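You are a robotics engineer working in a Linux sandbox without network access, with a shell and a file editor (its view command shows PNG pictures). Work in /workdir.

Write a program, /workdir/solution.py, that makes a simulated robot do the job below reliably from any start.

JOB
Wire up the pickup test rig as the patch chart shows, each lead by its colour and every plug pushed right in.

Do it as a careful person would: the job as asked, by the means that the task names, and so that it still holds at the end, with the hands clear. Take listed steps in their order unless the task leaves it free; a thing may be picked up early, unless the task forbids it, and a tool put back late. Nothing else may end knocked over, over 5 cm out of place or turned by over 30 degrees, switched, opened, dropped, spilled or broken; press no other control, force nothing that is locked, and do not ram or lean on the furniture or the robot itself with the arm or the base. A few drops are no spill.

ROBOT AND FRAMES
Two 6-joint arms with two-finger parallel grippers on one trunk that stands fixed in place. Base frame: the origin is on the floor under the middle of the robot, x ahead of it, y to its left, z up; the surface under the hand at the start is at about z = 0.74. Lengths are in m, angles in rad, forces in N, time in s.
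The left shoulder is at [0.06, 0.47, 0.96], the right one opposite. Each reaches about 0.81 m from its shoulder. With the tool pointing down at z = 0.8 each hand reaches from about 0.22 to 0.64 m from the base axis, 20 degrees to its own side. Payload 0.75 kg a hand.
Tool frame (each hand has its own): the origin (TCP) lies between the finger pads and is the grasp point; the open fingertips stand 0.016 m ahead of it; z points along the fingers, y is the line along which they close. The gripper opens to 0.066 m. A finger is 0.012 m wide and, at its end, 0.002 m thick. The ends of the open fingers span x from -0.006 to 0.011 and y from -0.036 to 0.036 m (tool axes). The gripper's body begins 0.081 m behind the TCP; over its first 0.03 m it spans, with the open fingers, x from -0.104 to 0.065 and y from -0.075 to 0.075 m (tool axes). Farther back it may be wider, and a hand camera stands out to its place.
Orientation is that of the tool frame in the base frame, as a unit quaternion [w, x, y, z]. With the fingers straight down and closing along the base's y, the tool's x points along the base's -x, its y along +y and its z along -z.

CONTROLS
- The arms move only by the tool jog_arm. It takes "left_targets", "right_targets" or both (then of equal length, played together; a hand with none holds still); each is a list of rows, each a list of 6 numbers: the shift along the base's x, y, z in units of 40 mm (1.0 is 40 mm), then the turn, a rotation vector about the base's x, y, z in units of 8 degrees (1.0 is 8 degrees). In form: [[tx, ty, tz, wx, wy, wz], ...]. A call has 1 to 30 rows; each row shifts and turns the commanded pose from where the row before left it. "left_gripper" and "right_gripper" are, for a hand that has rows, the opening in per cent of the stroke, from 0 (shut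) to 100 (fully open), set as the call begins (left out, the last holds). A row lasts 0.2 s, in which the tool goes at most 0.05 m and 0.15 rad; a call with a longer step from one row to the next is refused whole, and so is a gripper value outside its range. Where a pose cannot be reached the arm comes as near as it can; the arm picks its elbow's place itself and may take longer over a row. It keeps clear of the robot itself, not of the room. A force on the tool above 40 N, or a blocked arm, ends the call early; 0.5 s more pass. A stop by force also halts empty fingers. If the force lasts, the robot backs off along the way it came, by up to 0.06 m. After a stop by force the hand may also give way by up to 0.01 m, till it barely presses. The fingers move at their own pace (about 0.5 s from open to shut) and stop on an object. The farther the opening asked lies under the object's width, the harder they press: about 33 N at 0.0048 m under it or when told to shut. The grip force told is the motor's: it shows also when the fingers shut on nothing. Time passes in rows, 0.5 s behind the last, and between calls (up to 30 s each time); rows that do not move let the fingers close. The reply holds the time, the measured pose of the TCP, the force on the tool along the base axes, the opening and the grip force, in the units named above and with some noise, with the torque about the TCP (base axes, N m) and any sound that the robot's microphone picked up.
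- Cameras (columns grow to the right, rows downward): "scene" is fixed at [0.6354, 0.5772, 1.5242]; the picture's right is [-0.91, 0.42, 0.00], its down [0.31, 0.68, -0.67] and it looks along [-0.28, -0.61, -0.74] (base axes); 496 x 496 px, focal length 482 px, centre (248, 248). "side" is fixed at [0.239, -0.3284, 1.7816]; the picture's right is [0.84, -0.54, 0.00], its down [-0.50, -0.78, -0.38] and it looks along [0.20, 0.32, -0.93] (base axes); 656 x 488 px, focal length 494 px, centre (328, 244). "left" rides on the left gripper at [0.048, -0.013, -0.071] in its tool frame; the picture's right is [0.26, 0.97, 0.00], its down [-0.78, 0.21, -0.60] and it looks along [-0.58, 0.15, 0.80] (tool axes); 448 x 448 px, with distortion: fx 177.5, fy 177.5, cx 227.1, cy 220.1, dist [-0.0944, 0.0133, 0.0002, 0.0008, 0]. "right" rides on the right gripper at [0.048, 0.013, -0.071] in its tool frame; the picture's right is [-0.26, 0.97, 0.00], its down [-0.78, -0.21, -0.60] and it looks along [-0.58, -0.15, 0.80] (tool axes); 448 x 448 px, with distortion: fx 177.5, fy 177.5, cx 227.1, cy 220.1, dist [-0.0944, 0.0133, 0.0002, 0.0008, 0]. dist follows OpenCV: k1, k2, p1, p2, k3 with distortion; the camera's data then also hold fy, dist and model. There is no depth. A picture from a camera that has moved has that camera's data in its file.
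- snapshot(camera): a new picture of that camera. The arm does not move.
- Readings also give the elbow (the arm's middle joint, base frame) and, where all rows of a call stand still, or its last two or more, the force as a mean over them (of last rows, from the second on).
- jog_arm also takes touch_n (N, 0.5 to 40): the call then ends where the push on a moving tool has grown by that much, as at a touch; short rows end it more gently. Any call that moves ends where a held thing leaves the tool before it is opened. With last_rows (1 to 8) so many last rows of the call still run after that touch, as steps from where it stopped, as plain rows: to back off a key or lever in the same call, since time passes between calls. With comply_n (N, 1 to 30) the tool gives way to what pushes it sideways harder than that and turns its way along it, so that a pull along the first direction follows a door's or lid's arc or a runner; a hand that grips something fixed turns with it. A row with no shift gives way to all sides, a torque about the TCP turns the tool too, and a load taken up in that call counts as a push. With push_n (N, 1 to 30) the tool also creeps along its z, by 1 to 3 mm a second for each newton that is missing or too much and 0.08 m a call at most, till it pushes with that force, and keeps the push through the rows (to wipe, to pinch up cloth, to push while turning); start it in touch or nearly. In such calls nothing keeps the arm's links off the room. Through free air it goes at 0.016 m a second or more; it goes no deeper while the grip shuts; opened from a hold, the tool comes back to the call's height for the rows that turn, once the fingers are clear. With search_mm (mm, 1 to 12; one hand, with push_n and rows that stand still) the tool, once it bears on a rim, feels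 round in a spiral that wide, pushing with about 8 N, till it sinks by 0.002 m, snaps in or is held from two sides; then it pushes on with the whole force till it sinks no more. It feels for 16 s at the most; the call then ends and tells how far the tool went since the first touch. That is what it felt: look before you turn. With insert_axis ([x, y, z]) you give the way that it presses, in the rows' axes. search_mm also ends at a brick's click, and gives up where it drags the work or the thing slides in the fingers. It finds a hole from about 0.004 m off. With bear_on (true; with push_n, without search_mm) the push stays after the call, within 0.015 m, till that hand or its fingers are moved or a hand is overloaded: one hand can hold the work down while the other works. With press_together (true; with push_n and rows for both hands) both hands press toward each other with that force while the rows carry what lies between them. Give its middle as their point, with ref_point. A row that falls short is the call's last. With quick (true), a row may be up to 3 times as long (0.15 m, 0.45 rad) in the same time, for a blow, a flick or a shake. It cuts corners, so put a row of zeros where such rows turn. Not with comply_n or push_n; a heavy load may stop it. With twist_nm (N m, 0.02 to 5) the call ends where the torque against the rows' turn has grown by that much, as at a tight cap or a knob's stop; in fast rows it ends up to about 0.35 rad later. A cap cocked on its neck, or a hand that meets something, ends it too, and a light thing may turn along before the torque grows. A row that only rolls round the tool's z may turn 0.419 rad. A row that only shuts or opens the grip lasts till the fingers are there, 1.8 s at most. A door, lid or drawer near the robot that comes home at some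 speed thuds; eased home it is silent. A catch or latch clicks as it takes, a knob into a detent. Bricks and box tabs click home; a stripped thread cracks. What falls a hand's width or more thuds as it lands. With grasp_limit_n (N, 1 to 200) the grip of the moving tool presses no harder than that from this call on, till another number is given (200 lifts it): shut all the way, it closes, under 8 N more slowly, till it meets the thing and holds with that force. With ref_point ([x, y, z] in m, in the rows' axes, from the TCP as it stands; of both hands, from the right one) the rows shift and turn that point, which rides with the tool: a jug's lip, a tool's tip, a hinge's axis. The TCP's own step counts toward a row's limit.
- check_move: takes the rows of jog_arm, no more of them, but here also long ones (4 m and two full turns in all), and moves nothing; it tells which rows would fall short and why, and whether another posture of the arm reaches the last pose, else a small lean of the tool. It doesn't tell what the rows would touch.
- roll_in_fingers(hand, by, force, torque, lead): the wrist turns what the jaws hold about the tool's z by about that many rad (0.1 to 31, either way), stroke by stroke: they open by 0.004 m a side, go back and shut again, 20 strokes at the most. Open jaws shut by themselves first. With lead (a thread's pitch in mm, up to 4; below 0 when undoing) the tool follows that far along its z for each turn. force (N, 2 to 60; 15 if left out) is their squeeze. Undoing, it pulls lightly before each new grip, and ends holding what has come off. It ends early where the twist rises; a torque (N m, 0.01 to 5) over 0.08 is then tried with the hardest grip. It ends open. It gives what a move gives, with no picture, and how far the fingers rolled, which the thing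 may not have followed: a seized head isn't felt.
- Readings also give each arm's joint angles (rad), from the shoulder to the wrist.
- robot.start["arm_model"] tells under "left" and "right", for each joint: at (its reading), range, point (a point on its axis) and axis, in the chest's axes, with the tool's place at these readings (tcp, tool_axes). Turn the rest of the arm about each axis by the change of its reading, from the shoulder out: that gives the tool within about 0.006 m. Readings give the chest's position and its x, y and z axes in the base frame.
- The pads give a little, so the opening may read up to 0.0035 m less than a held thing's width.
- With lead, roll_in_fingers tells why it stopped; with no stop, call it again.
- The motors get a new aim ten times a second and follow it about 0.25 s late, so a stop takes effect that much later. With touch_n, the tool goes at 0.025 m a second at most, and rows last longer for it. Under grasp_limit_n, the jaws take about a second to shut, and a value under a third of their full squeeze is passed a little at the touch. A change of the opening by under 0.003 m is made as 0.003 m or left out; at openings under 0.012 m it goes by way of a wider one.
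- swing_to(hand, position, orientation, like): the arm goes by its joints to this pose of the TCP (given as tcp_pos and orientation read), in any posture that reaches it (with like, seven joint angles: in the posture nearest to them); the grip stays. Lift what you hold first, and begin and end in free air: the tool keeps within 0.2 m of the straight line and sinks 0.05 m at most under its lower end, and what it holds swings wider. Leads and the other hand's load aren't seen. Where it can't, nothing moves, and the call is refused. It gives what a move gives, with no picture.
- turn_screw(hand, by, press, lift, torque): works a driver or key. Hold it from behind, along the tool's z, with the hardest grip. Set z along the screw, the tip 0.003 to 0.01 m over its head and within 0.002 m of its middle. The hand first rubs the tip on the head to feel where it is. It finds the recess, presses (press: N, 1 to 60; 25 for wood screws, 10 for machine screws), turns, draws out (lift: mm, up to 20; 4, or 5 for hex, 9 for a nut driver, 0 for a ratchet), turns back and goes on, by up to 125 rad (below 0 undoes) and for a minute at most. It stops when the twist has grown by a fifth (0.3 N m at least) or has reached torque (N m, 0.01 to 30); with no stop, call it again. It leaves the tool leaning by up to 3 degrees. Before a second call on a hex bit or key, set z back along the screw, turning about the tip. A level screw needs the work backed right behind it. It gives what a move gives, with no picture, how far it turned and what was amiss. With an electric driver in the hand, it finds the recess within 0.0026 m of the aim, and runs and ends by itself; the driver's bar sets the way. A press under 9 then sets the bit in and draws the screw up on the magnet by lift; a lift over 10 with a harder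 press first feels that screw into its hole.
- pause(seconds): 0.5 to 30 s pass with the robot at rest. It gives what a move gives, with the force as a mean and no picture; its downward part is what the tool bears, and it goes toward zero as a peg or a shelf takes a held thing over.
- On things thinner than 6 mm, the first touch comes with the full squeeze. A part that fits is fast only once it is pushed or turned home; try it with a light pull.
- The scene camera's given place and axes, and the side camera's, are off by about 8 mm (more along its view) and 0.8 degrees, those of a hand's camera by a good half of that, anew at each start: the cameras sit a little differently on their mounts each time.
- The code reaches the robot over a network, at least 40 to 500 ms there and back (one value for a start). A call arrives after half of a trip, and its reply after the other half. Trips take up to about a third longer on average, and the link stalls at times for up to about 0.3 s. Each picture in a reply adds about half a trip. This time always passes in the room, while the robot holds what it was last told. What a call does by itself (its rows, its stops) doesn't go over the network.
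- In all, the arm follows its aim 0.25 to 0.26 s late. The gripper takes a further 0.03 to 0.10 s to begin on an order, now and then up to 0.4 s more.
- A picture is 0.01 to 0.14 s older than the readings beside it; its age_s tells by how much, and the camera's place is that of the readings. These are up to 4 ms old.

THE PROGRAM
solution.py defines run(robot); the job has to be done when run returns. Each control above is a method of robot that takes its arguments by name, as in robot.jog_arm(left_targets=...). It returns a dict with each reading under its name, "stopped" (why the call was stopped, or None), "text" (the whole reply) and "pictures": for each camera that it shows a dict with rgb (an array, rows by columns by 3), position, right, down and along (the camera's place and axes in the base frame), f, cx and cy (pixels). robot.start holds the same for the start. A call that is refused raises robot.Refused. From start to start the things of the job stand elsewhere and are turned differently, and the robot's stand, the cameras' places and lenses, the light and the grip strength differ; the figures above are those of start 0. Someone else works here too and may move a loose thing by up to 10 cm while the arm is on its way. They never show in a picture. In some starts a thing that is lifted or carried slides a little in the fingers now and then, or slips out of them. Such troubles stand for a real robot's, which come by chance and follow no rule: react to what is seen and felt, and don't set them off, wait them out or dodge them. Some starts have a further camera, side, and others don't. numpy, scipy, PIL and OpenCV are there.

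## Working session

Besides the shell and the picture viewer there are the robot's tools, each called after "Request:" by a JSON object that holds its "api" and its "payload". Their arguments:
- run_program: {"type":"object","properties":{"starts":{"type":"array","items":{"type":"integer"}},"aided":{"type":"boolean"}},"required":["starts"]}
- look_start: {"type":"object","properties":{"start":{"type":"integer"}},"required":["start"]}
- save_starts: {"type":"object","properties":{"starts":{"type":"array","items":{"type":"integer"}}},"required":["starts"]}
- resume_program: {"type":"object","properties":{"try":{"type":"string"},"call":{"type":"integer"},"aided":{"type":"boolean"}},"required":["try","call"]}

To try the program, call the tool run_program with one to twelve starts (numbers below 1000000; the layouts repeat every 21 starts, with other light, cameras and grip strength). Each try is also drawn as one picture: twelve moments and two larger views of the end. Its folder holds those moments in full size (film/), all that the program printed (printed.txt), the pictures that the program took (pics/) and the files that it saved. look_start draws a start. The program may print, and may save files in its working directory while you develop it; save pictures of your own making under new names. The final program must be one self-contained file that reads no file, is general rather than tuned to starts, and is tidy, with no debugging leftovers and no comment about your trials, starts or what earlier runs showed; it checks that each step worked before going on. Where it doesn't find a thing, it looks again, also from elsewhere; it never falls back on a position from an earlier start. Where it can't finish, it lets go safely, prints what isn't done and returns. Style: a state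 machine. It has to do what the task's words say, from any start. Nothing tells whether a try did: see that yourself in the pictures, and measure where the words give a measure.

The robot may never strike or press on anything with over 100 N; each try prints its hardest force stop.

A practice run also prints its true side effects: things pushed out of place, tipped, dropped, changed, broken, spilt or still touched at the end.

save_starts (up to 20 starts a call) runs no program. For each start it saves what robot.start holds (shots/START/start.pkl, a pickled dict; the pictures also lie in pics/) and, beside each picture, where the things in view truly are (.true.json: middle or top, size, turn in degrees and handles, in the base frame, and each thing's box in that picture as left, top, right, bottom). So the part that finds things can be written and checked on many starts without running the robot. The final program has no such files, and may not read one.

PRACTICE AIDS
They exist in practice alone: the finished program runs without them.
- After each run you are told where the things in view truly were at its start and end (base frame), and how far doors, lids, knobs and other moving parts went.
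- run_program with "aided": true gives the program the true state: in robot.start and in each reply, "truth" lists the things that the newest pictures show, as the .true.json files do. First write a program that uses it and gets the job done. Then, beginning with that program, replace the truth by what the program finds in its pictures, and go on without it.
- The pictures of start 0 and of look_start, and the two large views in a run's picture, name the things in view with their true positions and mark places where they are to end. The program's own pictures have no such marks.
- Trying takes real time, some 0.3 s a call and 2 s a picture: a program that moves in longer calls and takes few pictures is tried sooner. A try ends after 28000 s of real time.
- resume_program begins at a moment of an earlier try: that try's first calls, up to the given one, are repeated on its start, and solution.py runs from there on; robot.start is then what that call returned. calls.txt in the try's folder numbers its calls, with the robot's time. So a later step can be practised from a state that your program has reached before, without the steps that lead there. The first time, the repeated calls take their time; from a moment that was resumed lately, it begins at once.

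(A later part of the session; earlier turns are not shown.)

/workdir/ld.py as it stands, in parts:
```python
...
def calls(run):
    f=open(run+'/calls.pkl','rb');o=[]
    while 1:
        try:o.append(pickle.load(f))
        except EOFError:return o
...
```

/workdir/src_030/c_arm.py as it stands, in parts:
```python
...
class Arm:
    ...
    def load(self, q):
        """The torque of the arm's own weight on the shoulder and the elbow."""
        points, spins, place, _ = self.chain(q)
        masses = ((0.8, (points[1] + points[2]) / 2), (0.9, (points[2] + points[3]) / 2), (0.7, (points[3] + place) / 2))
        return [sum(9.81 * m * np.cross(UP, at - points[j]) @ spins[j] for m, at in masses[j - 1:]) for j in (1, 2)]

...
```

```bash
cd /workdir && cat src/a_base.py src/e_leads.py; cat L.sh sm.py
```

```text
"""Wires up the pickup test rig as its patch chart shows."""
from collections import Counter
from copy import deepcopy
from functools import lru_cache
from itertools import islice, product

import cv2
import numpy as np
from scipy.ndimage import map_coordinates
from scipy.optimize import least_squares
from scipy.spatial.transform import Rotation

# ---------------------------------------------------------------- geometry

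UP = np.array([0.0, 0.0, 1.0])
rad = np.radians
norm = np.linalg.norm


def rot(vector):
    return cv2.Rodrigues(np.asarray(vector, float))[0]


def rotvec(matrix):
    return Rotation.from_matrix(matrix).as_rotvec()


def rot_y(angle):
    c, s = np.cos(angle), np.sin(angle)
    return np.array([[c, 0, s], [0, 1, 0], [-s, 0, c]])


def rot_z(angle):
    c, s = np.cos(angle), np.sin(angle)
    return np.array([[c, -s, 0], [s, c, 0], [0, 0, 1]])


def unit(vector):
    return vector / (norm(vector, axis=-1, keepdims=True) + 1e-12)


def wrap(angle):
    return (angle + np.pi) % (2 * np.pi) - np.pi


def heading(yaw):
    return np.array([np.cos(yaw), np.sin(yaw), 0.0])


def leaning(yaw, tilt):
    """Tool axes with the fingers tilted from straight down toward yaw, the camera underneath."""
    return rot_z(yaw) @ rot_y(-tilt) @ np.diag([-1.0, 1.0, -1.0])


def plane_grid(x0, x1, y0, y1, z, step):
    """Points of a level plane, laid out as seen from above with x up and y to the left."""
    xs, ys = np.arange(x1, x0 - step / 2, -step), np.arange(y1, y0 - step / 2, -step)
    return np.stack(np.broadcast_arrays(xs[:, None], ys[None, :], z), -1)


class Camera:
    """A picture with its lens and its place."""

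    lenses = {}

    def __init__(self, picture, place=None, axes=None):
        self.picture, self.rgb = picture, picture["rgb"]
        self.place = np.array(picture["position"], float) if place is None else place
        if axes is None:
            u, _, v = np.linalg.svd(np.array([picture["right"], picture["down"], picture["along"]], float).T)
            axes = u @ v
        self.axes = axes
        self.focal = np.array([picture["f"], picture.get("fy", picture["f"])])
        self.centre = np.array([picture["cx"], picture["cy"]]) - 0.5
        self.dist = np.array(picture.get("dist", np.zeros(5)), float)
        self.size = np.array(self.rgb.shape[1::-1])

    def moved(self, change):
        return Camera(self.picture, self.place + change[:3], rot(change[3:]) @ self.axes)

    def in_frame(self, origin, axes):
        return Camera(self.picture, (self.place - origin) @ axes, axes.T @ self.axes)

    def distort(self, x, y):
        k1, k2, p1, p2, k3 = self.dist
        r = x * x + y * y
        gain = 1 + r * (k1 + r * (k2 + r * k3))
        return x * gain + 2 * p1 * x * y + p2 * (r + 2 * x * x), y * gain + p1 * (r + 2 * y * y) + 2 * p2 * x * y

    def project(self, points):
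        local = (np.asarray(points) - self.place) @ self.axes
        depth = np.maximum(local[..., 2], 1e-4)
        x, y = self.distort(np.clip(local[..., 0] / depth, -4, 4), np.clip(local[..., 1] / depth, -4, 4))
        return np.stack([x, y], -1) * self.focal + self.centre

    def undistort(self, pixels):
        goal = (np.asarray(pixels, float) - self.centre) / self.focal
        x, y = goal[..., 0], goal[..., 1]
        for _ in range(20):
            a, b = self.distort(x, y)
            x, y = x + goal[..., 0] - a, y + goal[..., 1] - b
        return np.stack([x, y, np.ones_like(x)], -1)

    def all_rays(self):
        lens = (*self.focal, *self.centre, *self.dist, *self.size)
        if lens not in self.lenses:
            self.lenses[lens] = unit(self.undistort(np.stack(np.meshgrid(*map(np.arange, self.size)), -1)))
        return self.lenses[lens] @ self.axes.T

    def on_level_rays(self, rays, z):
        return self.place + rays * ((z - self.place[2]) / np.minimum(rays[..., 2], -1e-3))[..., None]

    def on_level(self, pixels, z):
        return self.on_level_rays(unit(self.undistort(pixels)) @ self.axes.T, z)

    def sees(self, points, border=3):
        pixels = self.project(points)
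        ahead = (np.asarray(points) - self.place) @ self.axes[:, 2] > 0.015
        return ahead & ((pixels > border) & (pixels < self.size - border - 1)).all(-1)

    def sample(self, points, image=None):
        pixels = self.project(points).astype(np.float32)
        return cv2.remap(self.rgb if image is None else image, pixels[..., 0], pixels[..., 1], cv2.INTER_LINEAR)


def robust_fit(residuals, start, prior, spread, scales):
    """Gauss-Newton with outlier weights; returns the parameters, their residuals and information."""
    x, stiffness = np.array(start, float), np.diag(1 / np.asarray(spread, float) ** 2)
    for scale in scales:
        r = residuals(x)
        jacobian = np.stack([(residuals(x + e) - r) / 1e-5 for e in np.eye(len(x)) * 1e-5], -1)
        weights = 1 / (scale * (1 + (r / scale) ** 2)) ** 2
        information = jacobian.T @ (jacobian * weights[:, None]) + stiffness
        x -= np.linalg.solve(information, jacobian.T @ (weights * r) + stiffness @ (x - prior))
    return x, residuals(x), information


# ---------------------------------------------------------------- the leads
# Along a plug, from the middle of its barrel toward the pin.

PIN_TIP, PLUG_TAIL, PLUG_RADIUS, PIN_LENGTH = 0.026, -0.022, 0.006, 0.014
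PLUG_PARTS = ((-0.012, 0.012, PLUG_RADIUS), (-0.017, -0.012, 0.0036), (-0.023, -0.017, 0.003))
PIN = (0.012, PIN_TIP - 0.002, 0.0016)
HUES = {"red": (2, 0.3), "yellow": (49, 0.26), "green": (132, 0.23), "blue": (-136, 0.26), "purple": (-84, 0.16)}


def outline_mask(camera, points, grow=0):
    mask = np.zeros(camera.rgb.shape[:2], np.uint8)
    points = points[(points - camera.place) @ camera.axes[:, 2] > 0.01]
    if len(points) > 2:
        hull = cv2.convexHull(camera.project(points).clip(-2000, 2000).round().astype(np.int32))
        cv2.fillConvexPoly(mask, hull, 1)
    return cv2.dilate(mask, np.ones((2 * grow + 1,) * 2, np.uint8)) > 0


def box_mask(eye, rays, middle, axes, half):
    """Which of the rays from eye meet a box."""
    near, far = 0, np.inf
    for axis, size in zip(axes.T, half):
        pace = 1 / (rays @ axis + 1e-12)
        centre, reach = (middle - eye) @ axis * pace, size * abs(pace)
        near, far = np.maximum(near, centre - reach), np.minimum(far, centre + reach)
    return near < far


class View:
    """A hand's picture, balanced on the grey table, with a map of each lead's colour."""

    def __init__(self, camera, room):
        self.camera, self.maps = camera, {}
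        self.height = camera.place[2] - room.table
        rays = camera.all_rays()
        ground = camera.on_level_rays(rays, room.table)
        x, y, _ = room.to_panel(camera.on_level_rays(rays, room.origin[2])).astype(np.float32).transpose(2, 0, 1)
        self.printed = cv2.remap(PRINT_MARGIN, 239.5 - 1000 * y, 149.5 - 1000 * x, cv2.INTER_NEAREST) > 0
        self.fingers = outline_mask(camera, camera.fingers[0], 1) | outline_mask(camera, camera.fingers[1], 1)
        shut = norm(camera.fingers[0][0] - camera.fingers[1][0]) < 0.016
        self.shaded = outline_mask(camera, np.vstack(camera.fingers), 1) & shut
        self.room, self.plugged = room, dict(room.plugged)
        self.boxes = {name: box_mask(camera.place, rays, middle, axes, half + 0.003 * (name != "rig"))
                      for name, (middle, axes, half) in room.hard.boxes.items() if name != "table"}
        self.hidden = self.region("pickups", "chart", "stand", "trimmer")
        self.panel = self.region("rig")
        self.inner_panel = self.panel & (abs(x) < RIG_HALF[0] - 0.003) & (abs(y) < RIG_HALF[1] - 0.012) & ~self.hidden & ~self.fingers
        self.on_table = (rays[..., 2] < -0.2) & (abs(ground[..., :2] - (0.55, -0.05)) < (0.33, 0.6)).all(-1)
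        rgb = cv2.GaussianBlur(camera.rgb.astype(np.float32), (0, 0), 0.7)
        grey = self.on_table & ~(self.hidden | self.panel | self.fingers)
        grey = rgb[grey if grey.sum() > 500 else ~self.fingers]
        self.grey = float(np.median(grey))
        self.rgb = rgb / np.median((grey + 1) / (grey + 1).mean(1, keepdims=True), 0)
        share = self.rgb / (self.rgb.sum(-1, keepdims=True) + 0.15 * self.grey)
        chroma = share @ np.array([1, -0.5 + 0.866j, -0.5 - 0.866j])
        self.hue, self.saturation = np.angle(chroma), abs(chroma)

    def region(self, *names):
        """The pixels of the room's boxes whose names begin so."""
        return np.any([mask for name, mask in self.boxes.items() if name.startswith(names)] + [self.fingers & False], 0)

    def decoys(self, colour):
        """The pixels where something other than a loose plug has this colour."""
        plugged = self.region(*(name for name in self.plugged if self.plugged[name] == colour))
        if colour == "white":
            return plugged | self.hidden | self.printed | self.shaded
        return plugged | self.region(*{"blue": ["trimmer"], "yellow": ["pickups"]}.get(colour, ()))

    def lightness(self):
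        """The logarithm of how much lighter each pixel is than the table round it; on the dark rig, half of that."""
        light = np.log((self.rgb.mean(-1) + 1) / (self.grey + 1)).astype(np.float32)
        size = int(np.clip(0.022 * self.camera.focal[0] / self.height, 15, 45))

        def above(ground, contrast):
            for _ in range(3):
                sums = cv2.blur(cv2.blur(np.dstack([light * ground, ground]), (size, size)), (size, size))
                excess = (light - sums[..., 0] / (sums[..., 1] + 0.02)) / contrast
                ground = ground & (excess < 0.13)
            return excess

        table = (light > np.where(self.fingers, -0.35, -0.6)) & (self.saturation < 0.05) & ~self.panel & ~self.hidden
        return np.where(self.inner_panel, above(self.inner_panel & ~self.printed, 2), above(table, 1))

    def colour_map(self, colour):
        """From 0 to 1, how much each pixel looks like this lead."""
        if colour not in self.maps:
            if colour == "white":
                score = (self.lightness() - 0.06) / 0.28 * np.clip((0.09 - self.saturation) / 0.04, 0, 1)
            else:
                hue, saturation = HUES[colour]
                off = np.degrees(abs(wrap(self.hue - rad(hue))))
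                score = (self.saturation / saturation - 0.15) / 0.7 * np.clip((17 - off) / 7, 0, 1)
            self.maps[colour] = (np.clip(score, 0, 1) * ~self.decoys(colour)).astype(np.float32)
        return self.maps[colour]

    def evidence(self, colour):
        """The colour's map, and as a second channel the weight of each pixel: none where something else covers it."""
        if (colour, "weighted") not in self.maps:
            others = sum(self.colour_map(other) for other in HUES if other != colour)
            weight = np.clip(1 - 2 * others, 0, 1) * ~self.decoys(colour)
            self.maps[colour, "weighted"] = np.dstack([self.colour_map(colour), weight]).astype(np.float32)
        return self.maps[colour, "weighted"]

    def clutter(self, points):
        """How much of the leads' colours there is at these points, from 0 to 1."""
        return float(sum(self.camera.sample(points[None], self.colour_map(colour)) for colour in (*HUES, "white")).mean())

    def cord_beside(self, colour, hole, yaw):
        """How far to the left of a socket a cord lies on the panel, for a hand that faces yaw."""
        offsets = np.arange(-0.03, 0.0301, 0.001)
        points = hole + offsets[:, None] * heading(yaw + np.pi / 2) + np.array([0.001, 0.003, 0.005])[:, None, None] * UP
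        profile = np.convolve(self.camera.sample(points, self.colour_map(colour)).mean(0), np.ones(3) / 3, "same")
        return min(offsets[profile > np.median(profile) + 0.45], key=abs, default=np.inf)

    def signal(self, colour):
        """A picture in which a plug of this colour is bright."""
        if colour == "white":
            return self.rgb.mean(-1)
        return self.rgb @ np.cos(rad(HUES[colour][0] - np.array([0, 120, 240])))

    def gap(self, colour, hole):
        """How high over its socket the lower edge of a standing plug's barrel shows."""
        toward = self.camera.place - hole
        rim = [hole + PLUG_RADIUS * heading(np.arctan2(toward[1], toward[0]) + turn) for turn in np.linspace(-0.9, 0.9, 11)]
        heights = np.arange(-0.002, 0.013, 0.00025)
        pixels = self.camera.project(rim + heights[:, None, None] * UP)
        profile = np.median(map_coordinates(self.signal(colour), pixels.T[::-1], order=1), axis=0)
        rises = np.array([profile[k + 8:k + 18].min() - profile[k] for k in range(len(heights) - 18)])
        first = np.argmax(rises > 0.5 * rises.max())
        return max(heights[first + rises[first:first + 7].argmax()], 0)

    def blobs(self, colour):
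        """Where this colour is as thick as a barrel, as points at the height of a lying plug; thickest first."""
        room, mask = self.room, (self.colour_map(colour) > 0.45) & ~self.region("chart", "stand")
        mask = cv2.morphologyEx(mask.astype(np.uint8), cv2.MORPH_CLOSE, np.ones((3, 3), np.uint8))
        radius = cv2.GaussianBlur(cv2.distanceTransform(mask, cv2.DIST_L2, 5), (0, 0), 1)
        peaks = np.argwhere((radius == cv2.dilate(radius, np.ones((7, 7), np.uint8))) & (radius > 1.5) & (self.on_table | self.panel))
        found = []
        for i, j in peaks:
            point = self.camera.on_level([j, i], room.table + PLUG_RADIUS + RIG_HEIGHT * self.panel[i, j])
            depth = (point - self.camera.place) @ self.camera.axes[:, 2]
            found.append((radius[i, j] * depth / self.camera.focal[0], point))
        points = []
        for thickness, point in sorted(found, key=lambda blob: -blob[0]):
            if 0.0032 < thickness < 0.02 and all(norm(point - other) > 0.015 for other in points):
                points.append(point)
        return points

    def likeness(self, colour, middles, directions, step):
        """For each of many poses of a plug, how well its outline correlates with the colour's map."""
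        sight = middles - self.camera.place
        blur = (0.7 * norm(sight, axis=1) / self.camera.focal[0] + 0.2 * step)[:, None, None]
        sight = unit(sight)
        side = unit(np.cross(sight, directions))
        cosine = (sight * directions).sum(1)[:, None, None]
        sine = np.sqrt(np.maximum(1 - cosine ** 2, 1e-4))
        u = np.arange(-0.011, 0.01101, step)[None, :, None]
        v = np.linspace(-0.0225 * sine - 0.004 * abs(cosine), 0.02 * sine + 0.01 * abs(cosine), int(0.046 / step), axis=2)[..., 0]
        outside = np.min([np.maximum(abs(u) - r, abs(v - (a + b) / 2 * sine) - (b - a) / 2 * sine
                                     - abs(cosine) * np.sqrt(np.maximum(r * r - u * u, 0)))
                          for a, b, r in PLUG_PARTS + (PIN,) * (colour == "white")], 0)
        model = np.clip(0.5 - outside / (3 * blur), 0, 1).reshape(len(middles), -1)
        depth = np.clip(v / sine, PLUG_TAIL, 0.012) * cosine
        points = middles[:, None, None] + sum(length[..., None] * way[:, None, None] for length, way in
                                              ((u, side), (v, np.cross(side, sight)), (depth, sight)))
        seen, weight = self.camera.sample(points.reshape(len(middles), -1, 3), self.evidence(colour)).transpose(2, 0, 1)
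        total = weight.sum(1, keepdims=True) + 1e-6
        seen, model = (a - (a * weight).sum(1, keepdims=True) / total for a in (seen, model))
        spread = ((seen * seen + 0.01) * weight).sum(1) * (model * model * weight).sum(1)
        return (seen * model * weight).sum(1) / np.sqrt(spread + 1e-9) * np.minimum(weight.mean(1) / 0.4, 1)

    def edges(self, colour, plug):
        """Rays to the two straight edges of a plug's barrel, and on which side of it each one is."""
        camera, sight = self.camera, plug.middle - self.camera.place
        side, pixel = unit(np.cross(plug.direction, sight)), norm(sight) / camera.focal[0]
        signs, along = (a.ravel() for a in np.meshgrid((-1, 1), np.linspace(-0.0095, 0.0095, 14)))
        signal, steps = self.signal(colour), np.linspace(-3, 3, 25) * pixel
        radii = np.full(len(signs), PLUG_RADIUS)
        for _ in range(3):
            points = plug.at(along[:, None, None]) + (signs[:, None] * (radii[:, None] + steps))[..., None] * side
            profile = map_coordinates(signal, camera.project(points).T[::-1], order=1).T
            fall = np.maximum(-np.gradient(profile, axis=1), 0)
            weights = fall ** 3 * np.exp(-(steps / (2.5 * pixel)) ** 2) + 1e-9
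            radii = radii + (weights * steps).sum(1) / weights.sum(1)
        strength = fall.max(1)
        good = (strength > 0.35 * np.median(strength)) & (abs(radii - PLUG_RADIUS) < 0.0008 + pixel)
        return unit(plug.at(along[:, None]) + (signs * radii)[:, None] * side - camera.place)[good], signs[good]


class Plug:
    """The middle of a plug's barrel, the way that its pin points, and how well the pictures bear that out.

    Its axes point toward the pin, across it as the fingers are to close (level, unless given) and away from the hand.
    """

    def __init__(self, middle, direction, score=0.0, across=None):
        self.middle, self.direction, self.score = middle, direction, score
        away = unit(np.cross(direction, np.cross(direction, UP) + 1e-9 if across is None else across))
        self.axes = np.c_[direction, np.cross(away, direction), away]

    def rolled(self, angle):
        return Plug(self.middle, self.direction, self.score, self.axes @ (0, np.cos(angle), np.sin(angle)))

    def in_frame(self, origin, axes):
        return Plug((self.middle - origin) @ axes, self.direction @ axes, self.score, self.axes[:, 1] @ axes)

    def out_of_frame(self, origin, axes):
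        return self.in_frame(-origin @ axes, axes.T)

    @property
    def yaw(self):
        return np.arctan2(self.direction[1], self.direction[0])

    @property
    def dip(self):
        return -np.arcsin(self.direction[2])

    def at(self, along):
        return self.middle + along * self.direction

    def refined(self, views, colour, spread, rounds=6):
        """The best-fitting pose nearby; spread holds the shifts along the plug's axes, its swing and its dip."""
        random, axes = np.random.default_rng(0), self.axes
        mean, root = np.zeros(5), np.diag(spread)
        for _ in range(rounds):
            trials = mean + random.standard_normal((80, 5)) @ root
            trials[0] = mean
            middles = self.middle + trials[:, :3] @ axes.T
            directions = unit(self.direction + trials[:, 3:] @ axes[:, 1:].T)
            scores = np.mean([view.likeness(colour, middles, directions, 0.0012) for view in views], 0)
            best = trials[np.argsort(-scores)[:12]]
            root = np.linalg.qr(np.r_[(best - best.mean(0)) / 3, 0.35 * root], "r")
            mean = best.mean(0)
        return Plug(self.middle + axes @ mean[:3], unit(self.direction + axes[:, 1:] @ mean[3:]), scores.max(), axes[:, 1])

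    def sharpened(self, views, colour):
        """The same plug with its axis fitted to the edges of its barrel."""
        edges = [(view.camera.place, *view.edges(colour, self)) for view in views]

        def changed(x):
            across = self.axes[:, 1:]
            return Plug(self.middle + across @ x[:2], unit(self.direction + across @ x[2:4]), self.score, self.axes[:, 1])

        def residuals(x):
            plug = changed(x)
            return np.concatenate([unit(np.cross(plug.direction, rays)) @ (eye - plug.middle) - signs * (PLUG_RADIUS + swell)
                                   for (eye, rays, signs), swell in zip(edges, x[4:])])

        zero = np.zeros(4 + len(views))
        spread = [0.001, 0.001, 0.08, 0.08] + [0.0005] * len(views)
        return changed(robust_fit(residuals, zero, zero, spread, (5e-4, 3e-4, 2e-4, 2e-4))[0])


def best_pose(views, colour, middles, directions):
    middles, directions = (np.array(column) for column in zip(*product(middles, directions)))
    scores = np.mean([view.likeness(colour, middles, directions, 0.0022) for view in views], 0)
    return Plug(middles[scores.argmax()], directions[scores.argmax()], scores.max())


def either_way(plug, *fit):
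    """Refines a plug as it is and turned end for end, and returns the better."""
    best = max(plug.refined(*fit), Plug(plug.at(-0.003), -plug.direction).refined(*fit), key=lambda each: each.score)
    return Plug(best.middle, best.direction, best.score)


def lying_plug(view, colour, point):
    """The plug that best fits a blob of one view, taken to lie flat."""
    middles = point + 0.005 * np.array([(0, 0, 0), (1, 0, 0), (-1, 0, 0), (0, 1, 0), (0, -1, 0)])
    plug = best_pose([view], colour, middles, [heading(k * np.pi / 12) for k in range(24)])
    return either_way(plug, [view], colour, (0.003, 0.002, 0, 0.12, 0), 4)


def spatial_plug(views, colour, point, table):
    """The plug that best fits a blob of the last view in all the views, however it lies or hangs."""
    eye = views[-1].camera.place
    heights = np.arange(table + 0.003, min(table + 0.13, eye[2] - 0.06), 0.003)
    line = eye + (point - eye) * ((heights - eye[2]) / (point[2] - eye[2]))[:, None]
    thick = np.min([view.camera.sample(line[None], cv2.blur(view.colour_map(colour), (7, 7)))[0] for view in views], 0)
    directions = [np.cos(dip) * heading(yaw) - np.sin(dip) * UP for dip in rad([-20, 0, 20, 40, 60, 80])
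                  for yaw in np.linspace(0, 2 * np.pi, int(20 * np.cos(dip)) + 2)[1:]]
    plug = best_pose(views, colour, line[np.argsort(-thick)[:8]], directions)
    return either_way(plug, views, colour, (0.003, 0.002, 0.003, 0.15, 0.2), 7)


L () { echo "### $1"; awk -F'[][]' -v a=$2 -v b=$3 '$2>=a && $2<=b' runs/${R:-030}_start$1/log.txt | grep -v -E "${X:-== |\] push|places|sequels}" | cut -c1-${4:-210} | sed -E 's/ +/ /g'; }
import re,sys,glob
short=lambda s:s.replace('SWITCH ','S').replace('VOLUME ','V').replace('TONE ','T')
W={'the plug is not where it was':'notthere','found no way to take the plug':'noway','the pin did not find the socket':'nohole','did not find the plug':'notfound','the plug lies badly in the fingers':'badgrip','the fingers missed the plug':'missed','the plug slipped out of the fingers':'slipped'}
for d in sorted(glob.glob(f'runs/{sys.argv[1]}_start*'),key=lambda d:int(d.split('start')[1])):
    if sys.argv[2:] and d.split('start')[1] not in sys.argv[2:]: continue
    o=[];t=''
    for l in open(d+'/log.txt'):
        m=re.match(r'\[(\d+)\] (.*)',l)
        if not m:
            if 'Error' in l:o.append(l.strip())
            continue
        n,x=m.groups()
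        if x.startswith('=='): t=re.search(r' t (\S+)',x).group(1)
        if x.startswith('SEATED'): o.append(short(x[7:].split(' att')[0])+';')
        elif x.startswith('STUCK'): o.append('st')
        elif x.startswith('SNAP'): o.append('sn')
        elif x.startswith('standing') and (x.endswith('False') or float(x.split()[1])>=1.2) and o and o[-1]=='sn': o.append('gap'+x.split()[1])
        elif x.startswith('PINERR') and int(x.split()[-1])>2: o.append('x'+x.split()[-1])
        elif x.startswith('SETBACK'):
            y=x.split(' ',2)[2];o.append(f'{n}!'+W.get(y,'FORCE' if 'force on' in y else 'LEFT' if 'held thing' in y else y[:30]))
        elif x.startswith(('REFLY','RIG MOVED','LOST','REAL')): o.append(n+':'+x.split()[0])
        elif x.startswith('== lay_down'): o.append('lay')
    print('##',d[5:],t,' '.join(o))
```

```bash
cd /workdir && python3 sm.py 030; . L.sh; X='\] push|places|sequels' L 10 470 520 260
```

```text
## 030_start3 1652.4 65:REFLY sn NECK; x3 sn S1; sn gap4.2 st st x7 st S2; 260!the plug is not in its socket 268!noway 289!missed 310!notthere 329!noway 343!badgrip lay st sn S3; sn BRIDGE; lay st sn METER; sn TOUT; sn SOUT; sn VIN; lay 655!LEFT st sn VOUT; sn TIN; 724!notfound 740!notfound 756!notfound 772!notfound 788!notfound 804!notfound 820!notfound 836!notfound 852!notfound 868!notfound
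## 030_start4 1180.7 st sn NECK; sn S1; sn S2; x3 sn MIDDLE; sn S3; 262!found no way into the socket lay sn BRIDGE; 329!LEFT st sn METER; st sn TOUT; sn SOUT; sn VIN; lay x3 sn TIN; sn VOUT;
## 030_start6 1163.5 sn NECK; sn S1; 145!LEFT st sn S2; x3 sn MIDDLE; sn S3; st sn BRIDGE; lay 327:REFLY sn METER; sn TOUT; sn SOUT; sn VIN; lay sn TIN; sn VOUT;
## 030_start7 1152.7 63:REFLY x7 sn NECK; sn S1; sn S2; x4 sn MIDDLE; sn S3; st sn BRIDGE; sn METER; st sn TOUT; x3 sn SOUT; sn VIN; lay sn TIN; st sn VOUT;
## 030_start9 1698.2 81!LEFT st sn NECK; sn S1; x11 st 209!the plug is not in its socket sn gap3.5 st st S2; sn MIDDLE; 359!LEFT st st sn S3; 423!LEFT st sn BRIDGE; sn METER; st sn TOUT; 555!LEFT st sn SOUT; x3 sn VIN; lay sn TIN; x3 sn VOUT;
## 030_start10 1281.5 60!LEFT 93!LEFT st sn NECK; x3 sn S1; 164!missed 193!LEFT st sn S2; sn MIDDLE; sn S3; st sn BRIDGE; x3 sn METER; sn TOUT; sn SOUT; x3 sn VIN; lay 492!FORCE lay 494!FORCE lay 496!FORCE lay 498!FORCE lay 500!FORCE lay 502!FORCE lay 504!FORCE lay 506!FORCE lay 508!FORCE lay 510!FORCE lay 512!FORCE lay 514!FORCE lay 516!FORCE lay 517!FORCE lay 519!FORCE lay 521!FORCE lay 544:RIG sn TIN; st sn VOUT;
## 030_start11 1267.9 60!LEFT sn NECK; sn S1; sn MIDDLE; sn S2; sn S3; st sn BRIDGE; sn METER; sn TOUT; 364!LEFT st sn SOUT; x4 429!LEFT st sn VIN; lay sn TIN; 517!LEFT lay x8 sn VOUT;
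## 030_start12 1351.8 st sn NECK; x3 sn S1; 166!LEFT st sn S2; 197!badgrip lay 235!LEFT st sn MIDDLE; sn S3; sn BRIDGE; lay 358:REFLY x13 sn METER; st sn TOUT; sn SOUT; 543!LEFT st sn VIN; lay 589!a pose was out of reach sn TIN; st sn VOUT;
## 030_start14 1490.0 st sn NECK; st sn S1; st sn S2; st sn MIDDLE; 273!LEFT st sn S3; x3 sn BRIDGE; lay sn METER; st sn TOUT; lay 461!a pose was out of reach st sn SOUT; sn VIN; lay st sn TIN; st sn VOUT;
## 030_start15 1142.0 st sn NECK; sn S1; x4 173!LEFT st sn S2; st sn MIDDLE; sn S3; st sn BRIDGE; sn METER; sn TOUT; x3 sn SOUT; sn VIN; lay sn TIN; sn VOUT;
## 030_start16 1421.6 x13 sn NECK; sn S1; st sn S2; sn MIDDLE; sn S3; 290!found no way into the socket lay sn BRIDGE; x13 st sn METER; st sn TOUT; 477!missed 490!FORCE 496!noway 502!noway 508!noway lay sn TIN; sn VOUT; 598!noway 604!noway 610!noway 616!noway 622!noway 628!noway 634!noway 640!noway 646!noway 652!noway
## 030_start17 1331.0 st sn S1; x4 st sn NECK; 181!noway 187!noway 193!noway 199!noway 205!noway st sn S3; x6 sn BRIDGE; 326:REFLY x3 sn METER; sn TOUT; lay sn SOUT; sn VIN; lay 487!a pose was out of reach lay sn TIN; sn VOUT; 565!noway 571!noway 577!noway 583!noway 589!noway 595!noway 601!noway 607!noway 613!noway 619!noway
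### 10
[474] == release green VOLUME IN right t 977.8 real 1563 cpu 36 13:30:00
[474] SNAP VOLUME IN attempt 1
[476] == inspect green VOLUME IN right t 981.4 real 1567 cpu 36 13:30:05
[477] standing 0
[477] SEATED VOLUME IN attempt 1
[478] == choose green VOLUME IN right t 981.4 real 1570 cpu 36 13:30:07
[478] == find yellow VOLUME IN right t 981.4 real 1570 cpu 36 13:30:07
[481] guesses ['<[104.3 279.2 -36. ] yaw -122 dip -0.0 s 0.93>', '<[137.2 256.3 -36. ] yaw -123 dip -0.0 s 0.92>']
[481] == plan yellow VOLUME IN left t 989.2 real 1576 cpu 36 13:30:13
[481] plan 9 5.04 <[104.3 279.2 -36. ] yaw -122 dip -0.0 s 0.93> left tilt -30 z [ 0.396 0.3053 -0.866 ] rest <[-175. -90. -32.] yaw 85 dip -0.0 s 0.00>
[481] == measure yellow TONE IN left t 989.2 real 1577 cpu 38 13:30:15
[485] measure <[103.3 280. -34.6] yaw -124 dip -0.3 s 0.91> <[104. 279.5 -35.8] yaw -124 dip -0.8 s 0.91> shift [-0.1 0.4 -0.2] base [np.float64(0.31)]
[485] == pick yellow TONE IN left t 998.2 real 1586 cpu 38 13:30:24
[490] width 0.0111 24.3 passes 2 miss [-2. 0.9 3. ]
[491] == lay_down yellow TONE IN left t 1007.8 real 1607 cpu 38 13:30:44
[492] SETBACK yellow stopped in row 8 (left hand): the force on the tool passed its limit at 40 N (the readings are from after the stop); the commanded pose is now the measured one
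[492] == recover yellow TONE IN left t 1009.9 real 1615 cpu 38 13:30:52
[493] == lay_down yellow TONE IN left t 1011.1 real 1620 cpu 39 13:30:57
[494] SETBACK yellow stopped in row 3 (left hand): the force on the tool passed its limit at 40 N (the readings are from after the stop); the commanded pose is now the measured one
[494] == recover yellow TONE IN left t 1012.8 real 1626 cpu 39 13:31:04
[495] == lay_down yellow TONE IN left t 1014.0 real 1631 cpu 39 13:31:08
[496] SETBACK yellow stopped in row 3 (left hand): the force on the tool passed its limit at 40 N (the readings are from after the stop); the commanded pose is now the measured one
[496] == recover yellow TONE IN left t 1015.7 real 1636 cpu 39 13:31:14
[497] == lay_down yellow TONE IN left t 1017.0 real 1641 cpu 40 13:31:19
[498] SETBACK yellow stopped in row 3 (left hand): the force on the tool passed its limit at 40 N (the readings are from after the stop); the commanded pose is now the measured one
[498] == recover yellow TONE IN left t 1018.8 real 1646 cpu 40 13:31:24
[499] == lay_down yellow TONE IN left t 1020.0 real 1652 cpu 40 13:31:29
[500] SETBACK yellow stopped in row 4 (left hand): the force on the tool passed its limit at 40 N (the readings are from after the stop); the commanded pose is now the measured one
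[500] == recover yellow TONE IN left t 1021.7 real 1658 cpu 40 13:31:35
[501] == lay_down yellow TONE IN left t 1022.7 real 1662 cpu 41 13:31:39
[502] SETBACK yellow stopped in row 3 (left hand): the force on the tool passed its limit at 40 N (the readings are from after the stop); the commanded pose is now the measured one
[502] == recover yellow TONE IN left t 1024.4 real 1668 cpu 41 13:31:45
[503] == lay_down yellow TONE IN left t 1025.4 real 1672 cpu 42 13:31:49
[504] SETBACK yellow stopped in row 8 (left hand): the force on the tool passed its limit at 40 N (the readings are from after the stop); the commanded pose is now the measured one
[504] == recover yellow TONE IN left t 1028.1 real 1679 cpu 42 13:31:56
[505] == lay_down yellow TONE IN left t 1029.3 real 1683 cpu 42 13:32:00
[506] SETBACK yellow stopped in row 3 (left hand): the force on the tool passed its limit at 40 N (the readings are from after the stop); the commanded pose is now the measured one
[506] == recover yellow TONE IN left t 1031.0 real 1688 cpu 42 13:32:05
[507] == lay_down yellow TONE IN left t 1031.9 real 1690 cpu 43 13:32:07
[508] SETBACK yellow stopped in row 3 (left hand): the force on the tool passed its limit at 40 N (the readings are from after the stop); the commanded pose is now the measured one
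[508] == recover yellow TONE IN left t 1033.6 real 1693 cpu 43 13:32:10
[509] == lay_down yellow TONE IN left t 1034.8 real 1696 cpu 43 13:32:14
[510] SETBACK yellow stopped in row 4 (left hand): the force on the tool passed its limit at 40 N (the readings are from after the stop); the commanded pose is now the measured one
[510] == recover yellow TONE IN left t 1036.6 real 1699 cpu 43 13:32:17
[511] == lay_down yellow TONE IN left t 1037.8 real 1702 cpu 44 13:32:20
[512] SETBACK yellow stopped in row 4 (left hand): the force on the tool passed its limit at 40 N (the readings are from after the stop); the commanded pose is now the measured one
[512] == recover yellow TONE IN left t 1039.6 real 1705 cpu 44 13:32:22
[513] == lay_down yellow TONE IN left t 1040.9 real 1708 cpu 44 13:32:25
[514] SETBACK yellow stopped in row 4 (left hand): the force on the tool passed its limit at 40 N (the readings are from after the stop); the commanded pose is now the measured one
[514] == recover yellow TONE IN left t 1042.7 real 1711 cpu 44 13:32:28
[515] == lay_down yellow TONE IN left t 1043.7 real 1713 cpu 45 13:32:30
[516] SETBACK yellow stopped in row 4 (left hand): the force on the tool passed its limit at 40 N (the readings are from after the stop); the commanded pose is now the measured one
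[516] == recover yellow TONE IN left t 1045.4 real 1716 cpu 45 13:32:34
[516] == lay_down yellow TONE IN left t 1045.4 real 1717 cpu 45 13:32:34
[517] SETBACK yellow stopped in row 4 (left hand): the force on the tool passed its limit at 40 N (the readings are from after the stop); the commanded pose is now the measured one
[517] == recover yellow TONE IN left t 1047.6 real 1720 cpu 45 13:32:38
[518] == lay_down yellow TONE IN left t 1048.6 real 1723 cpu 46 13:32:41
[519] SETBACK yellow stopped in row 4 (left hand): the force on the tool passed its limit at 40 N (the readings are from after the stop); the commanded pose is now the measured one
[519] == recover yellow TONE IN left t 1050.3 real 1727 cpu 46 13:32:45
[520] == lay_down yellow TONE IN left t 1051.3 real 1730 cpu 47 13:32:48
```

```bash
cd /workdir && ls runs/030_start10/views | awk '$0>="0470" && $0<"0550"' | grep png; cat mont.py; cat ld.py; python3 - <<'E'
import pickle
f=open('runs/030_start10/calls.pkl','rb')
while True:
    try: n,name,k,r=pickle.load(f)
    except EOFError: break
    if 486<=n<=498: print(n,name,r.get('left_tcp_pos'),r.get('left_force'),r.get('left_ft_torque'),r.get('left_gripper_width'),r.get('heard'))
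E
```

```text
0477_green_standing.png
0478_scene.png
0481_yellow_wide.png
0483_yellow_side.png
0485_yellow_before.png
0524_yellow_wide.png
0526_yellow_close.png
0528_yellow_before.png
0544_yellow_wide.png
0546_yellow_close.png
0548_yellow_before.png
import sys, cv2, numpy as np
def mont(files, out, cols=2, scale=1.0, size=None):
    import os; files=[f for f in files if not isinstance(f,str) or os.path.exists(f)]
    ims=[cv2.imread(f) if isinstance(f,str) else f for f in files]
    ims=[cv2.resize(i,None,fx=scale,fy=scale,interpolation=cv2.INTER_CUBIC if scale>1 else cv2.INTER_AREA) for i in ims]
    h=max(i.shape[0] for i in ims); w=max(i.shape[1] for i in ims)
    rows=(len(ims)+cols-1)//cols
    M=np.zeros((rows*h,cols*w,3),np.uint8)
    for k,i in enumerate(ims):
        M[(k//cols)*h:(k//cols)*h+i.shape[0],(k%cols)*w:(k%cols)*w+i.shape[1]]=i
        if isinstance(files[k],str):
            cv2.putText(M,'/'.join(files[k].split('/')[-3:]).replace('/pics','').replace('.png',''),((k%cols)*w+3,(k//cols)*h+12),0,0.42,(0,255,255),1)
    cv2.imwrite(out,M)
if __name__=='__main__':
    mont(sys.argv[4:],sys.argv[1],int(sys.argv[2]),float(sys.argv[3]))
import sys,types,pickle,glob,numpy as np,cv2
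src=''.join(open(f).read() for f in sorted(glob.glob('/workdir/src/[a-z]_*.py')))
S=types.ModuleType('sol');sys.modules['sol']=S;exec(compile(src,'sol','exec'),S.__dict__)
globals().update({k:v for k,v in S.__dict__.items() if not k.startswith('__')})
np.set_printoptions(precision=4,suppress=True,linewidth=200)
def view(f):
    d=pickle.load(open(f,'rb'));c=Camera(d['picture'],d['place'],d['axes']);c.extra=d;return c
def calls(run):
    f=open(run+'/calls.pkl','rb');o=[]
    while 1:
        try:o.append(pickle.load(f))
        except EOFError:return o
def V(f,room=None):
    c=view(f);c.fingers=c.extra['fingers'];return View(c,room or c.extra['room'])
def VN(run,n): return V(glob.glob(f'/workdir/runs/{run}/views/{n:04d}*.pkl')[0])
486 jog_arm [0.6162, 0.2067, 0.796] [-16.4, 12.2, 2.5] [-0.09, -0.16, -0.1] 0.033 None
487 jog_arm [0.6248, 0.2121, 0.7659] [-17.3, 11.0, 4.3] [-0.08, -0.13, -0.11] 0.033 None
488 jog_arm [0.6252, 0.2116, 0.7674] [-17.5, 11.4, 4.7] [-0.05, -0.14, -0.11] 0.033 None
489 jog_arm [0.6272, 0.2125, 0.7645] [-19.2, 12.2, 6.7] [-0.03, -0.08, -0.09] 0.0334 None
490 jog_arm [0.6279, 0.2128, 0.7643] [-7.0, 3.0, 6.5] [0.1, 0.2, 0.15] 0.0111 None
491 jog_arm [0.6272, 0.2156, 0.7922] [-2.5, 0.8, -5.4] [-0.08, -0.13, -0.13] 0.0109 None
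492 jog_arm [0.6065, 0.1924, 0.8515] [10.7, -8.7, -0.6] [0.16, 0.05, 0.15] 0.0109 None
493 jog_arm [0.5962, 0.1847, 0.865] [-13.9, 1.5, -20.9] [0.9, -1.36, 0.49] 0.0109 None
494 jog_arm [0.5901, 0.1811, 0.8609] [-9.2, 4.0, -5.4] [0.34, -0.14, 0.23] 0.0109 None
495 jog_arm [0.585, 0.1764, 0.8797] [-17.1, 4.7, -20.1] [0.79, -1.32, 0.4] 0.0109 None
496 jog_arm [0.5784, 0.1698, 0.8707] [-17.7, 9.9, -10.0] [0.18, -0.68, 0.16] 0.0109 None
497 jog_arm [0.574, 0.1684, 0.8851] [-23.9, 13.1, -20.6] [0.62, -1.25, 0.29] 0.0109 None
498 jog_arm [0.5697, 0.1621, 0.8721] [-1.2, -2.4, -13.3] [0.59, -0.9, 0.27] 0.0109 None
```

```bash
cd /workdir && d=runs/030_start10/views; python3 mont.py /tmp/m.png 3 1 $d/0478_scene.png $d/0481_yellow_wide.png $d/0483_yellow_side.png $d/0485_yellow_before.png $d/0524_yellow_wide.png $d/0544_yellow_wide.png
```

```text
(no output)
```

View /tmp/m.png

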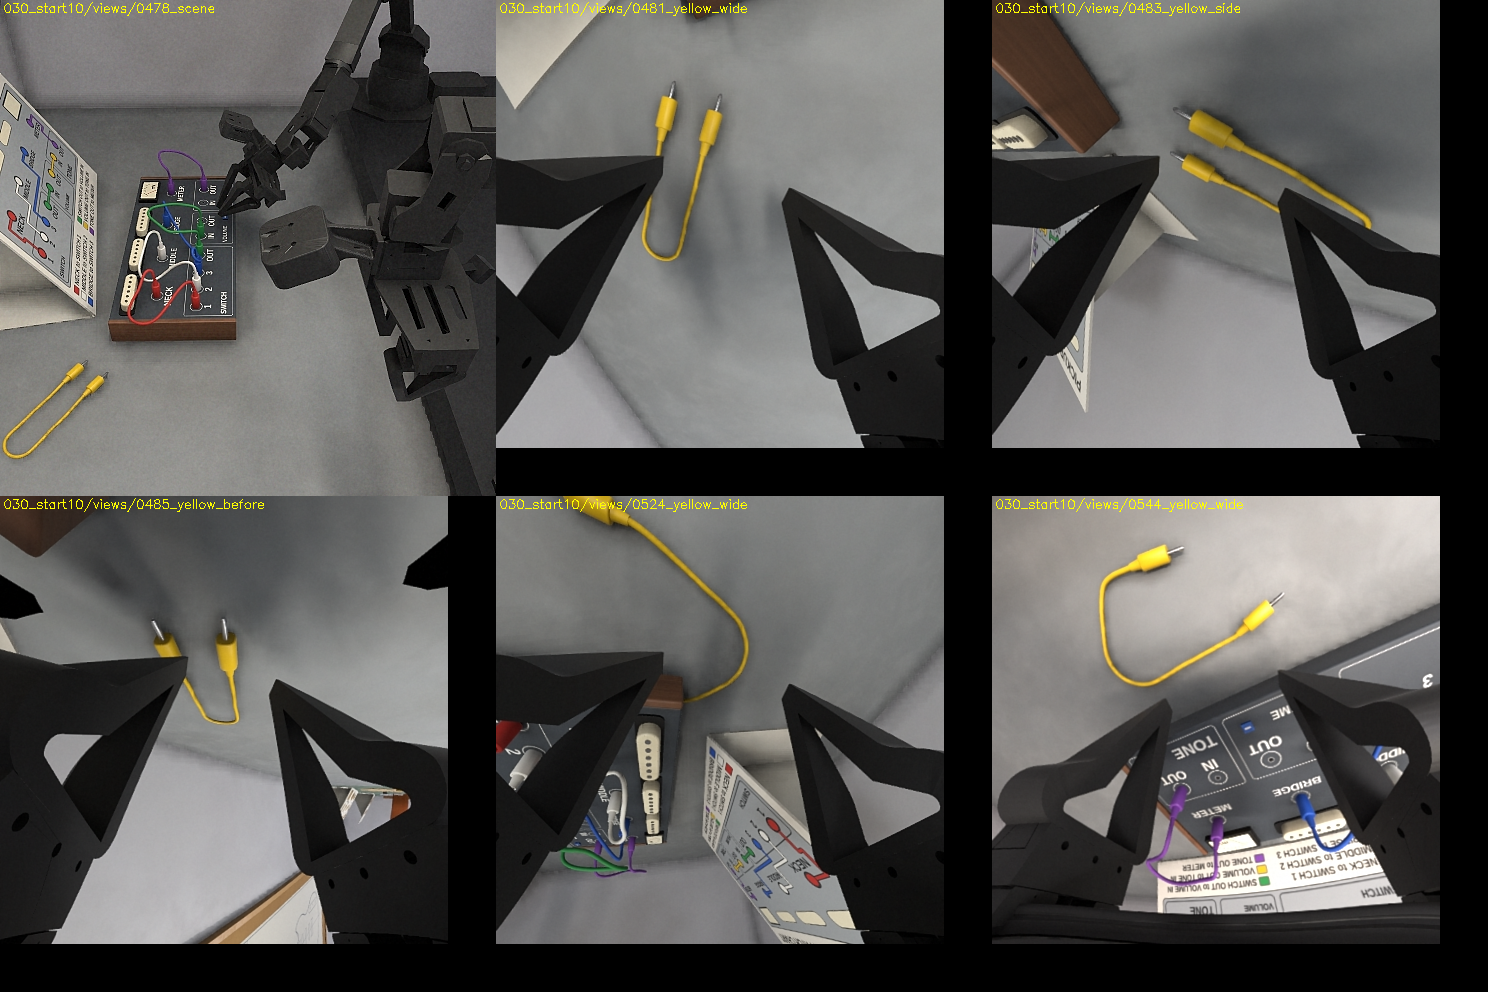

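```bash
cd /workdir && ls shots | tr '\n' ' '; ls shots/0 shots/0/pics; python3 - <<'E'
import json,glob
print(open(glob.glob('/workdir/shots/0/pics/*scene*.true.json')[0]).read()[:1500])
E
grep -n "SOCKETS =" -A4 src/b_panel.py
```

```text
0 1 10 11 12 13 14 15 16 17 18 19 2 20 21 22 23 24 25 26 27 28 29 3 30 31 32 33 34 35 36 37 38 39 4 5 6 7 8 9 shots/0:
pics
start.pkl

shots/0/pics:
000_left.json
000_left.png
000_left.true.json
000_right.json
000_right.png
000_right.true.json
000_scene.json
000_scene.png
000_scene.true.json
000_side.json
000_side.png
000_side.true.json
{"time_s": 0.0, "things": [{"name": "red patch lead", "centre": [0.343, 0.244, 0.743], "corners": [[0.3, 0.197, 0.746], [0.337, 0.181, 0.746], [0.377, 0.279, 0.742], [0.35, 0.291, 0.742]], "top_z": 0.746, "box": [309, 330, 339, 390]}, {"name": "red plug", "centre": [0.291, 0.176, 0.746], "size": [0.012, 0.012, 0.048], "yaw": 67.0, "tilt": 90, "foot_top_z": [0.74, 0.752], "box": [326, 309, 334, 331]}, {"name": "red plug", "centre": [0.328, 0.16, 0.746], "size": [0.012, 0.012, 0.048], "yaw": 66.0, "tilt": 90, "foot_top_z": [0.74, 0.752], "box": [305, 309, 312, 332]}, {"name": "white patch lead", "centre": [0.425, -0.431, 0.743], "corners": [[0.397, -0.375, 0.746], [0.414, -0.479, 0.742], [0.446, -0.472, 0.742], [0.437, -0.369, 0.746]], "top_z": 0.746, "box": [151, 144, 181, 170]}, {"name": "white plug", "centre": [0.394, -0.352, 0.746], "size": [0.012, 0.012, 0.048], "yaw": 98.0, "tilt": 90, "foot_top_z": [0.74, 0.752], "box": [180, 164, 190, 175]}, {"name": "white plug", "centre": [0.433, -0.346, 0.746], "size": [0.012, 0.012, 0.048], "yaw": 98.0, "tilt": 90, "foot_top_z": [0.74, 0.752], "box": [166, 169, 176, 181]}, {"name": "blue patch lead", "centre": [0.405, 0.277, 0.743], "corners": [[0.376, 0.22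, 0.746], [0.416, 0.214, 0.746], [0.427, 0.323, 0.742], [0.398, 0.327, 0.742]], "top_z": 0.746, "box": [278, 356, 321, 424]}, {"name": "blue plug", "centre": [0.372, 0.197, 0.746], "size": [0.012, 0.012, 0.048], "yaw": 82.0, "tilt": 90, "foot_top_z": [0.74, 0.752], "box": [292, 33
4:SOCKETS = {
5-    "SWITCH 1": (-0.034, 0.164), "SWITCH 2": (-0.034, 0.126), "SWITCH 3": (-0.034, 0.088),
6-    "SWITCH OUT": (-0.034, 0.044), "VOLUME IN": (-0.034, -0.008), "VOLUME OUT": (-0.034, -0.052),
7-    "TONE IN": (-0.034, -0.108), "TONE OUT": (-0.034, -0.152),
8-    "NECK": (0.028, 0.140), "MIDDLE": (0.028, 0.050), "BRIDGE": (0.028, -0.040), "METER": (0.028, -0.140),
```

```bash
cd /workdir && . L.sh; L 16 465 510 230; L 17 175 190 250;  L 17 30 50 330 | grep survey
```

```text
### 16
[466] standing 0
[466] SEATED TONE OUT attempt 1
[469] guesses ['<[ 139. -126.6 -36. ] yaw 102 dip -0.0 s 0.96>', '<[ 178.2 -118.3 -36. ] yaw 102 dip -0.0 s 0.96>']
[469] plan 3 5.27 <[ 178.2 -118.3 -36. ] yaw 102 dip -0.0 s 0.96> right tilt 45 z [ 0.2878 0.4745 -0.8319] rest <[-175. -30. -32.] yaw 85 dip -0.0 s 0.00>
[473] measure <[ 178.1 -118.1 -36.2] yaw 102 dip -0.5 s 0.96> <[ 178. -118.2 -35.8] yaw 102 dip -0.2 s 0.96> shift [ 0.2 -0.3 -0.2] base [np.float64(0.69)]
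[477] width 0.0 25.5 passes 1 miss [1.2 0.7 0.8]
[477] SETBACK green the fingers missed the plug
[481] guesses ['<[ 174.4 -106.7 -36. ] yaw 101 dip -0.0 s 0.96>', '<[ 136.9 -122.4 -36. ] yaw 98 dip 0.0 s 0.96>']
[483] plugs ['<[ 174.4 -106.6 -36. ] yaw 101 dip -0.2 s 0.96>', '<[ 137. -122.7 -35.7] yaw 98 dip -1.3 s 0.96>'] ['<[ 174.3 -106.7 -35.6] yaw 101 dip -0.2 s 0.96>', '<[ 136.8 -122.7 -35.2] yaw 97 dip -0.5 s 0.96>']
[483] plan 1 7.07 <[ 174.3 -106.7 -35.6] yaw 101 dip -0.2 s 0.96> right tilt 45 z [ 0.2892 0.4759 -0.8306] rest <[-175. -90. -32.] yaw 85 dip -0.0 s 0.00>
[485] measure <[ 174.8 -106.4 -36.2] yaw 101 dip -0.4 s 0.96> <[ 174.6 -106.5 -35.8] yaw 101 dip 0.1 s 0.96> shift [0.1 0.4 0.2] base [np.float64(0.71)]
[490] SETBACK green stopped in row 1 (right hand): the force on the tool passed its limit at 40 N (the readings are from after the stop); the commanded pose is now the measured one
[494] guesses ['<[ 178.9 -101.6 -36. ] yaw 66 dip 0.0 s 0.96>', '<[123.6 -89.4 -36. ] yaw 77 dip 0.0 s 0.95>']
[496] plugs ['<[123.6 -89.2 -35.9] yaw 76 dip -1.0 s 0.96>', '<[ 179. -101.4 -36.3] yaw 65 dip -0.9 s 0.96>'] ['<[123.3 -89.1 -35.2] yaw 76 dip -0.6 s 0.96>', '<[ 178.6 -101.2 -35.6] yaw 65 dip 0.0 s 0.96>']
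[496] SETBACK green found no way to take the plug
[500] guesses ['<[ 179.3 -101.6 -36. ] yaw 65 dip 0.0 s 0.96>', '<[124. -89.3 -36. ] yaw 75 dip -0.0 s 0.96>']
[502] plugs ['<[ 179.1 -101.6 -36.2] yaw 66 dip -0.4 s 0.96>', '<[124. -89.3 -36.2] yaw 76 dip 0.1 s 0.95>'] ['<[ 178.9 -101.5 -35.3] yaw 65 dip -0.2 s 0.96>', '<[123.8 -89.3 -35.8] yaw 76 dip -1.0 s 0.95>']
[502] SETBACK green found no way to take the plug
[506] guesses ['<[ 179.1 -101.8 -36. ] yaw 65 dip 0.0 s 0.96>', '<[123.8 -89.7 -36. ] yaw 77 dip 0.0 s 0.95>']
[508] plugs ['<[123.9 -89. -36. ] yaw 76 dip -2.2 s 0.95>', '<[ 179.3 -101.3 -36.3] yaw 66 dip -0.9 s 0.96>'] ['<[123.6 -88.9 -35.4] yaw 76 dip -0.1 s 0.95>', '<[ 178.9 -101.1 -35.7] yaw 66 dip -0.7 s 0.96>']
[508] SETBACK green found no way to take the plug
### 17
[175] standing 0
[175] SEATED NECK attempt 1
[179] guesses ['<[199.5 257.1 -36. ] yaw -175 dip 0.0 s 0.87>', '<[295.4 250.9 -36. ] yaw 96 dip 0.0 s 0.74>', '<[253.6 259.1 -36. ] yaw -179 dip -0.0 s 0.66>']
[181] plugs ['<[194.9 258.3 -33.4] yaw -169 dip 12.7 s 0.87>', '<[201.9 257.8 -35.6] yaw -151 dip 42.9 s 0.83>', '<[227.3 259.1 -33.7] yaw 10 dip -16.3 s 0.71>'] ['<[194.9 258.2 -33.5] yaw -171 dip 12.0 s 0.87>', '<[201.9 257.9 -35.5] yaw -151 dip 40
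[181] SETBACK white found no way to take the plug
[185] guesses ['<[199.5 257.4 -36. ] yaw -175 dip 0.0 s 0.87>', '<[296.5 218.2 -36. ] yaw -92 dip -0.0 s 0.84>', '<[222.5 259. -36. ] yaw 2 dip 0.0 s 0.78>', '<[295.4 251.6 -36. ] yaw 96 dip -0.0 s 0.75>']
[187] plugs ['<[194.1 259.6 -31.4] yaw -171 dip 9.6 s 0.87>', '<[302.7 219.2 -42.5] yaw -90 dip 4.7 s 0.73>'] ['<[194.1 259.5 -31.5] yaw -173 dip 9.4 s 0.87>', '<[302.4 219.3 -43.1] yaw -88 dip 1.3 s 0.73>']
[187] SETBACK white found no way to take the plug
[44] survey {'white': array([0.7641, 0.095 , 0.7487]), 'green': array([ 0.5468, -0.4731, 0.7487]), 'purple': array([ 0.5944, -0.4203, 0.7487]), 'blue': array([0.5087, 0.1432, 0.7487]), 'yellow': array([0.6453, 0.1234, 0.7487])} {'white': 0.63, 'green': 0.71, 'purple': 0.71, 'blue': 0.73, 'yellow': 0.7}
```

```bash
cd /workdir && d=runs/030_start17/views; ls $d | grep png | head -12 | tr '\n' ' '; python3 mont.py /tmp/m.png 3 1 $d/*survey.png $d/0179*.png $d/0181*.png
```

```text
0035_None_chart.png 0037_None_survey.png 0039_None_survey.png 0042_None_survey.png 0044_None_survey.png 0046_red_wide.png 0049_red_wide.png 0052_red_wide.png 0055_red_wide.png 0057_red_wide.png 0060_red_side.png 0062_red_before.png 
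```

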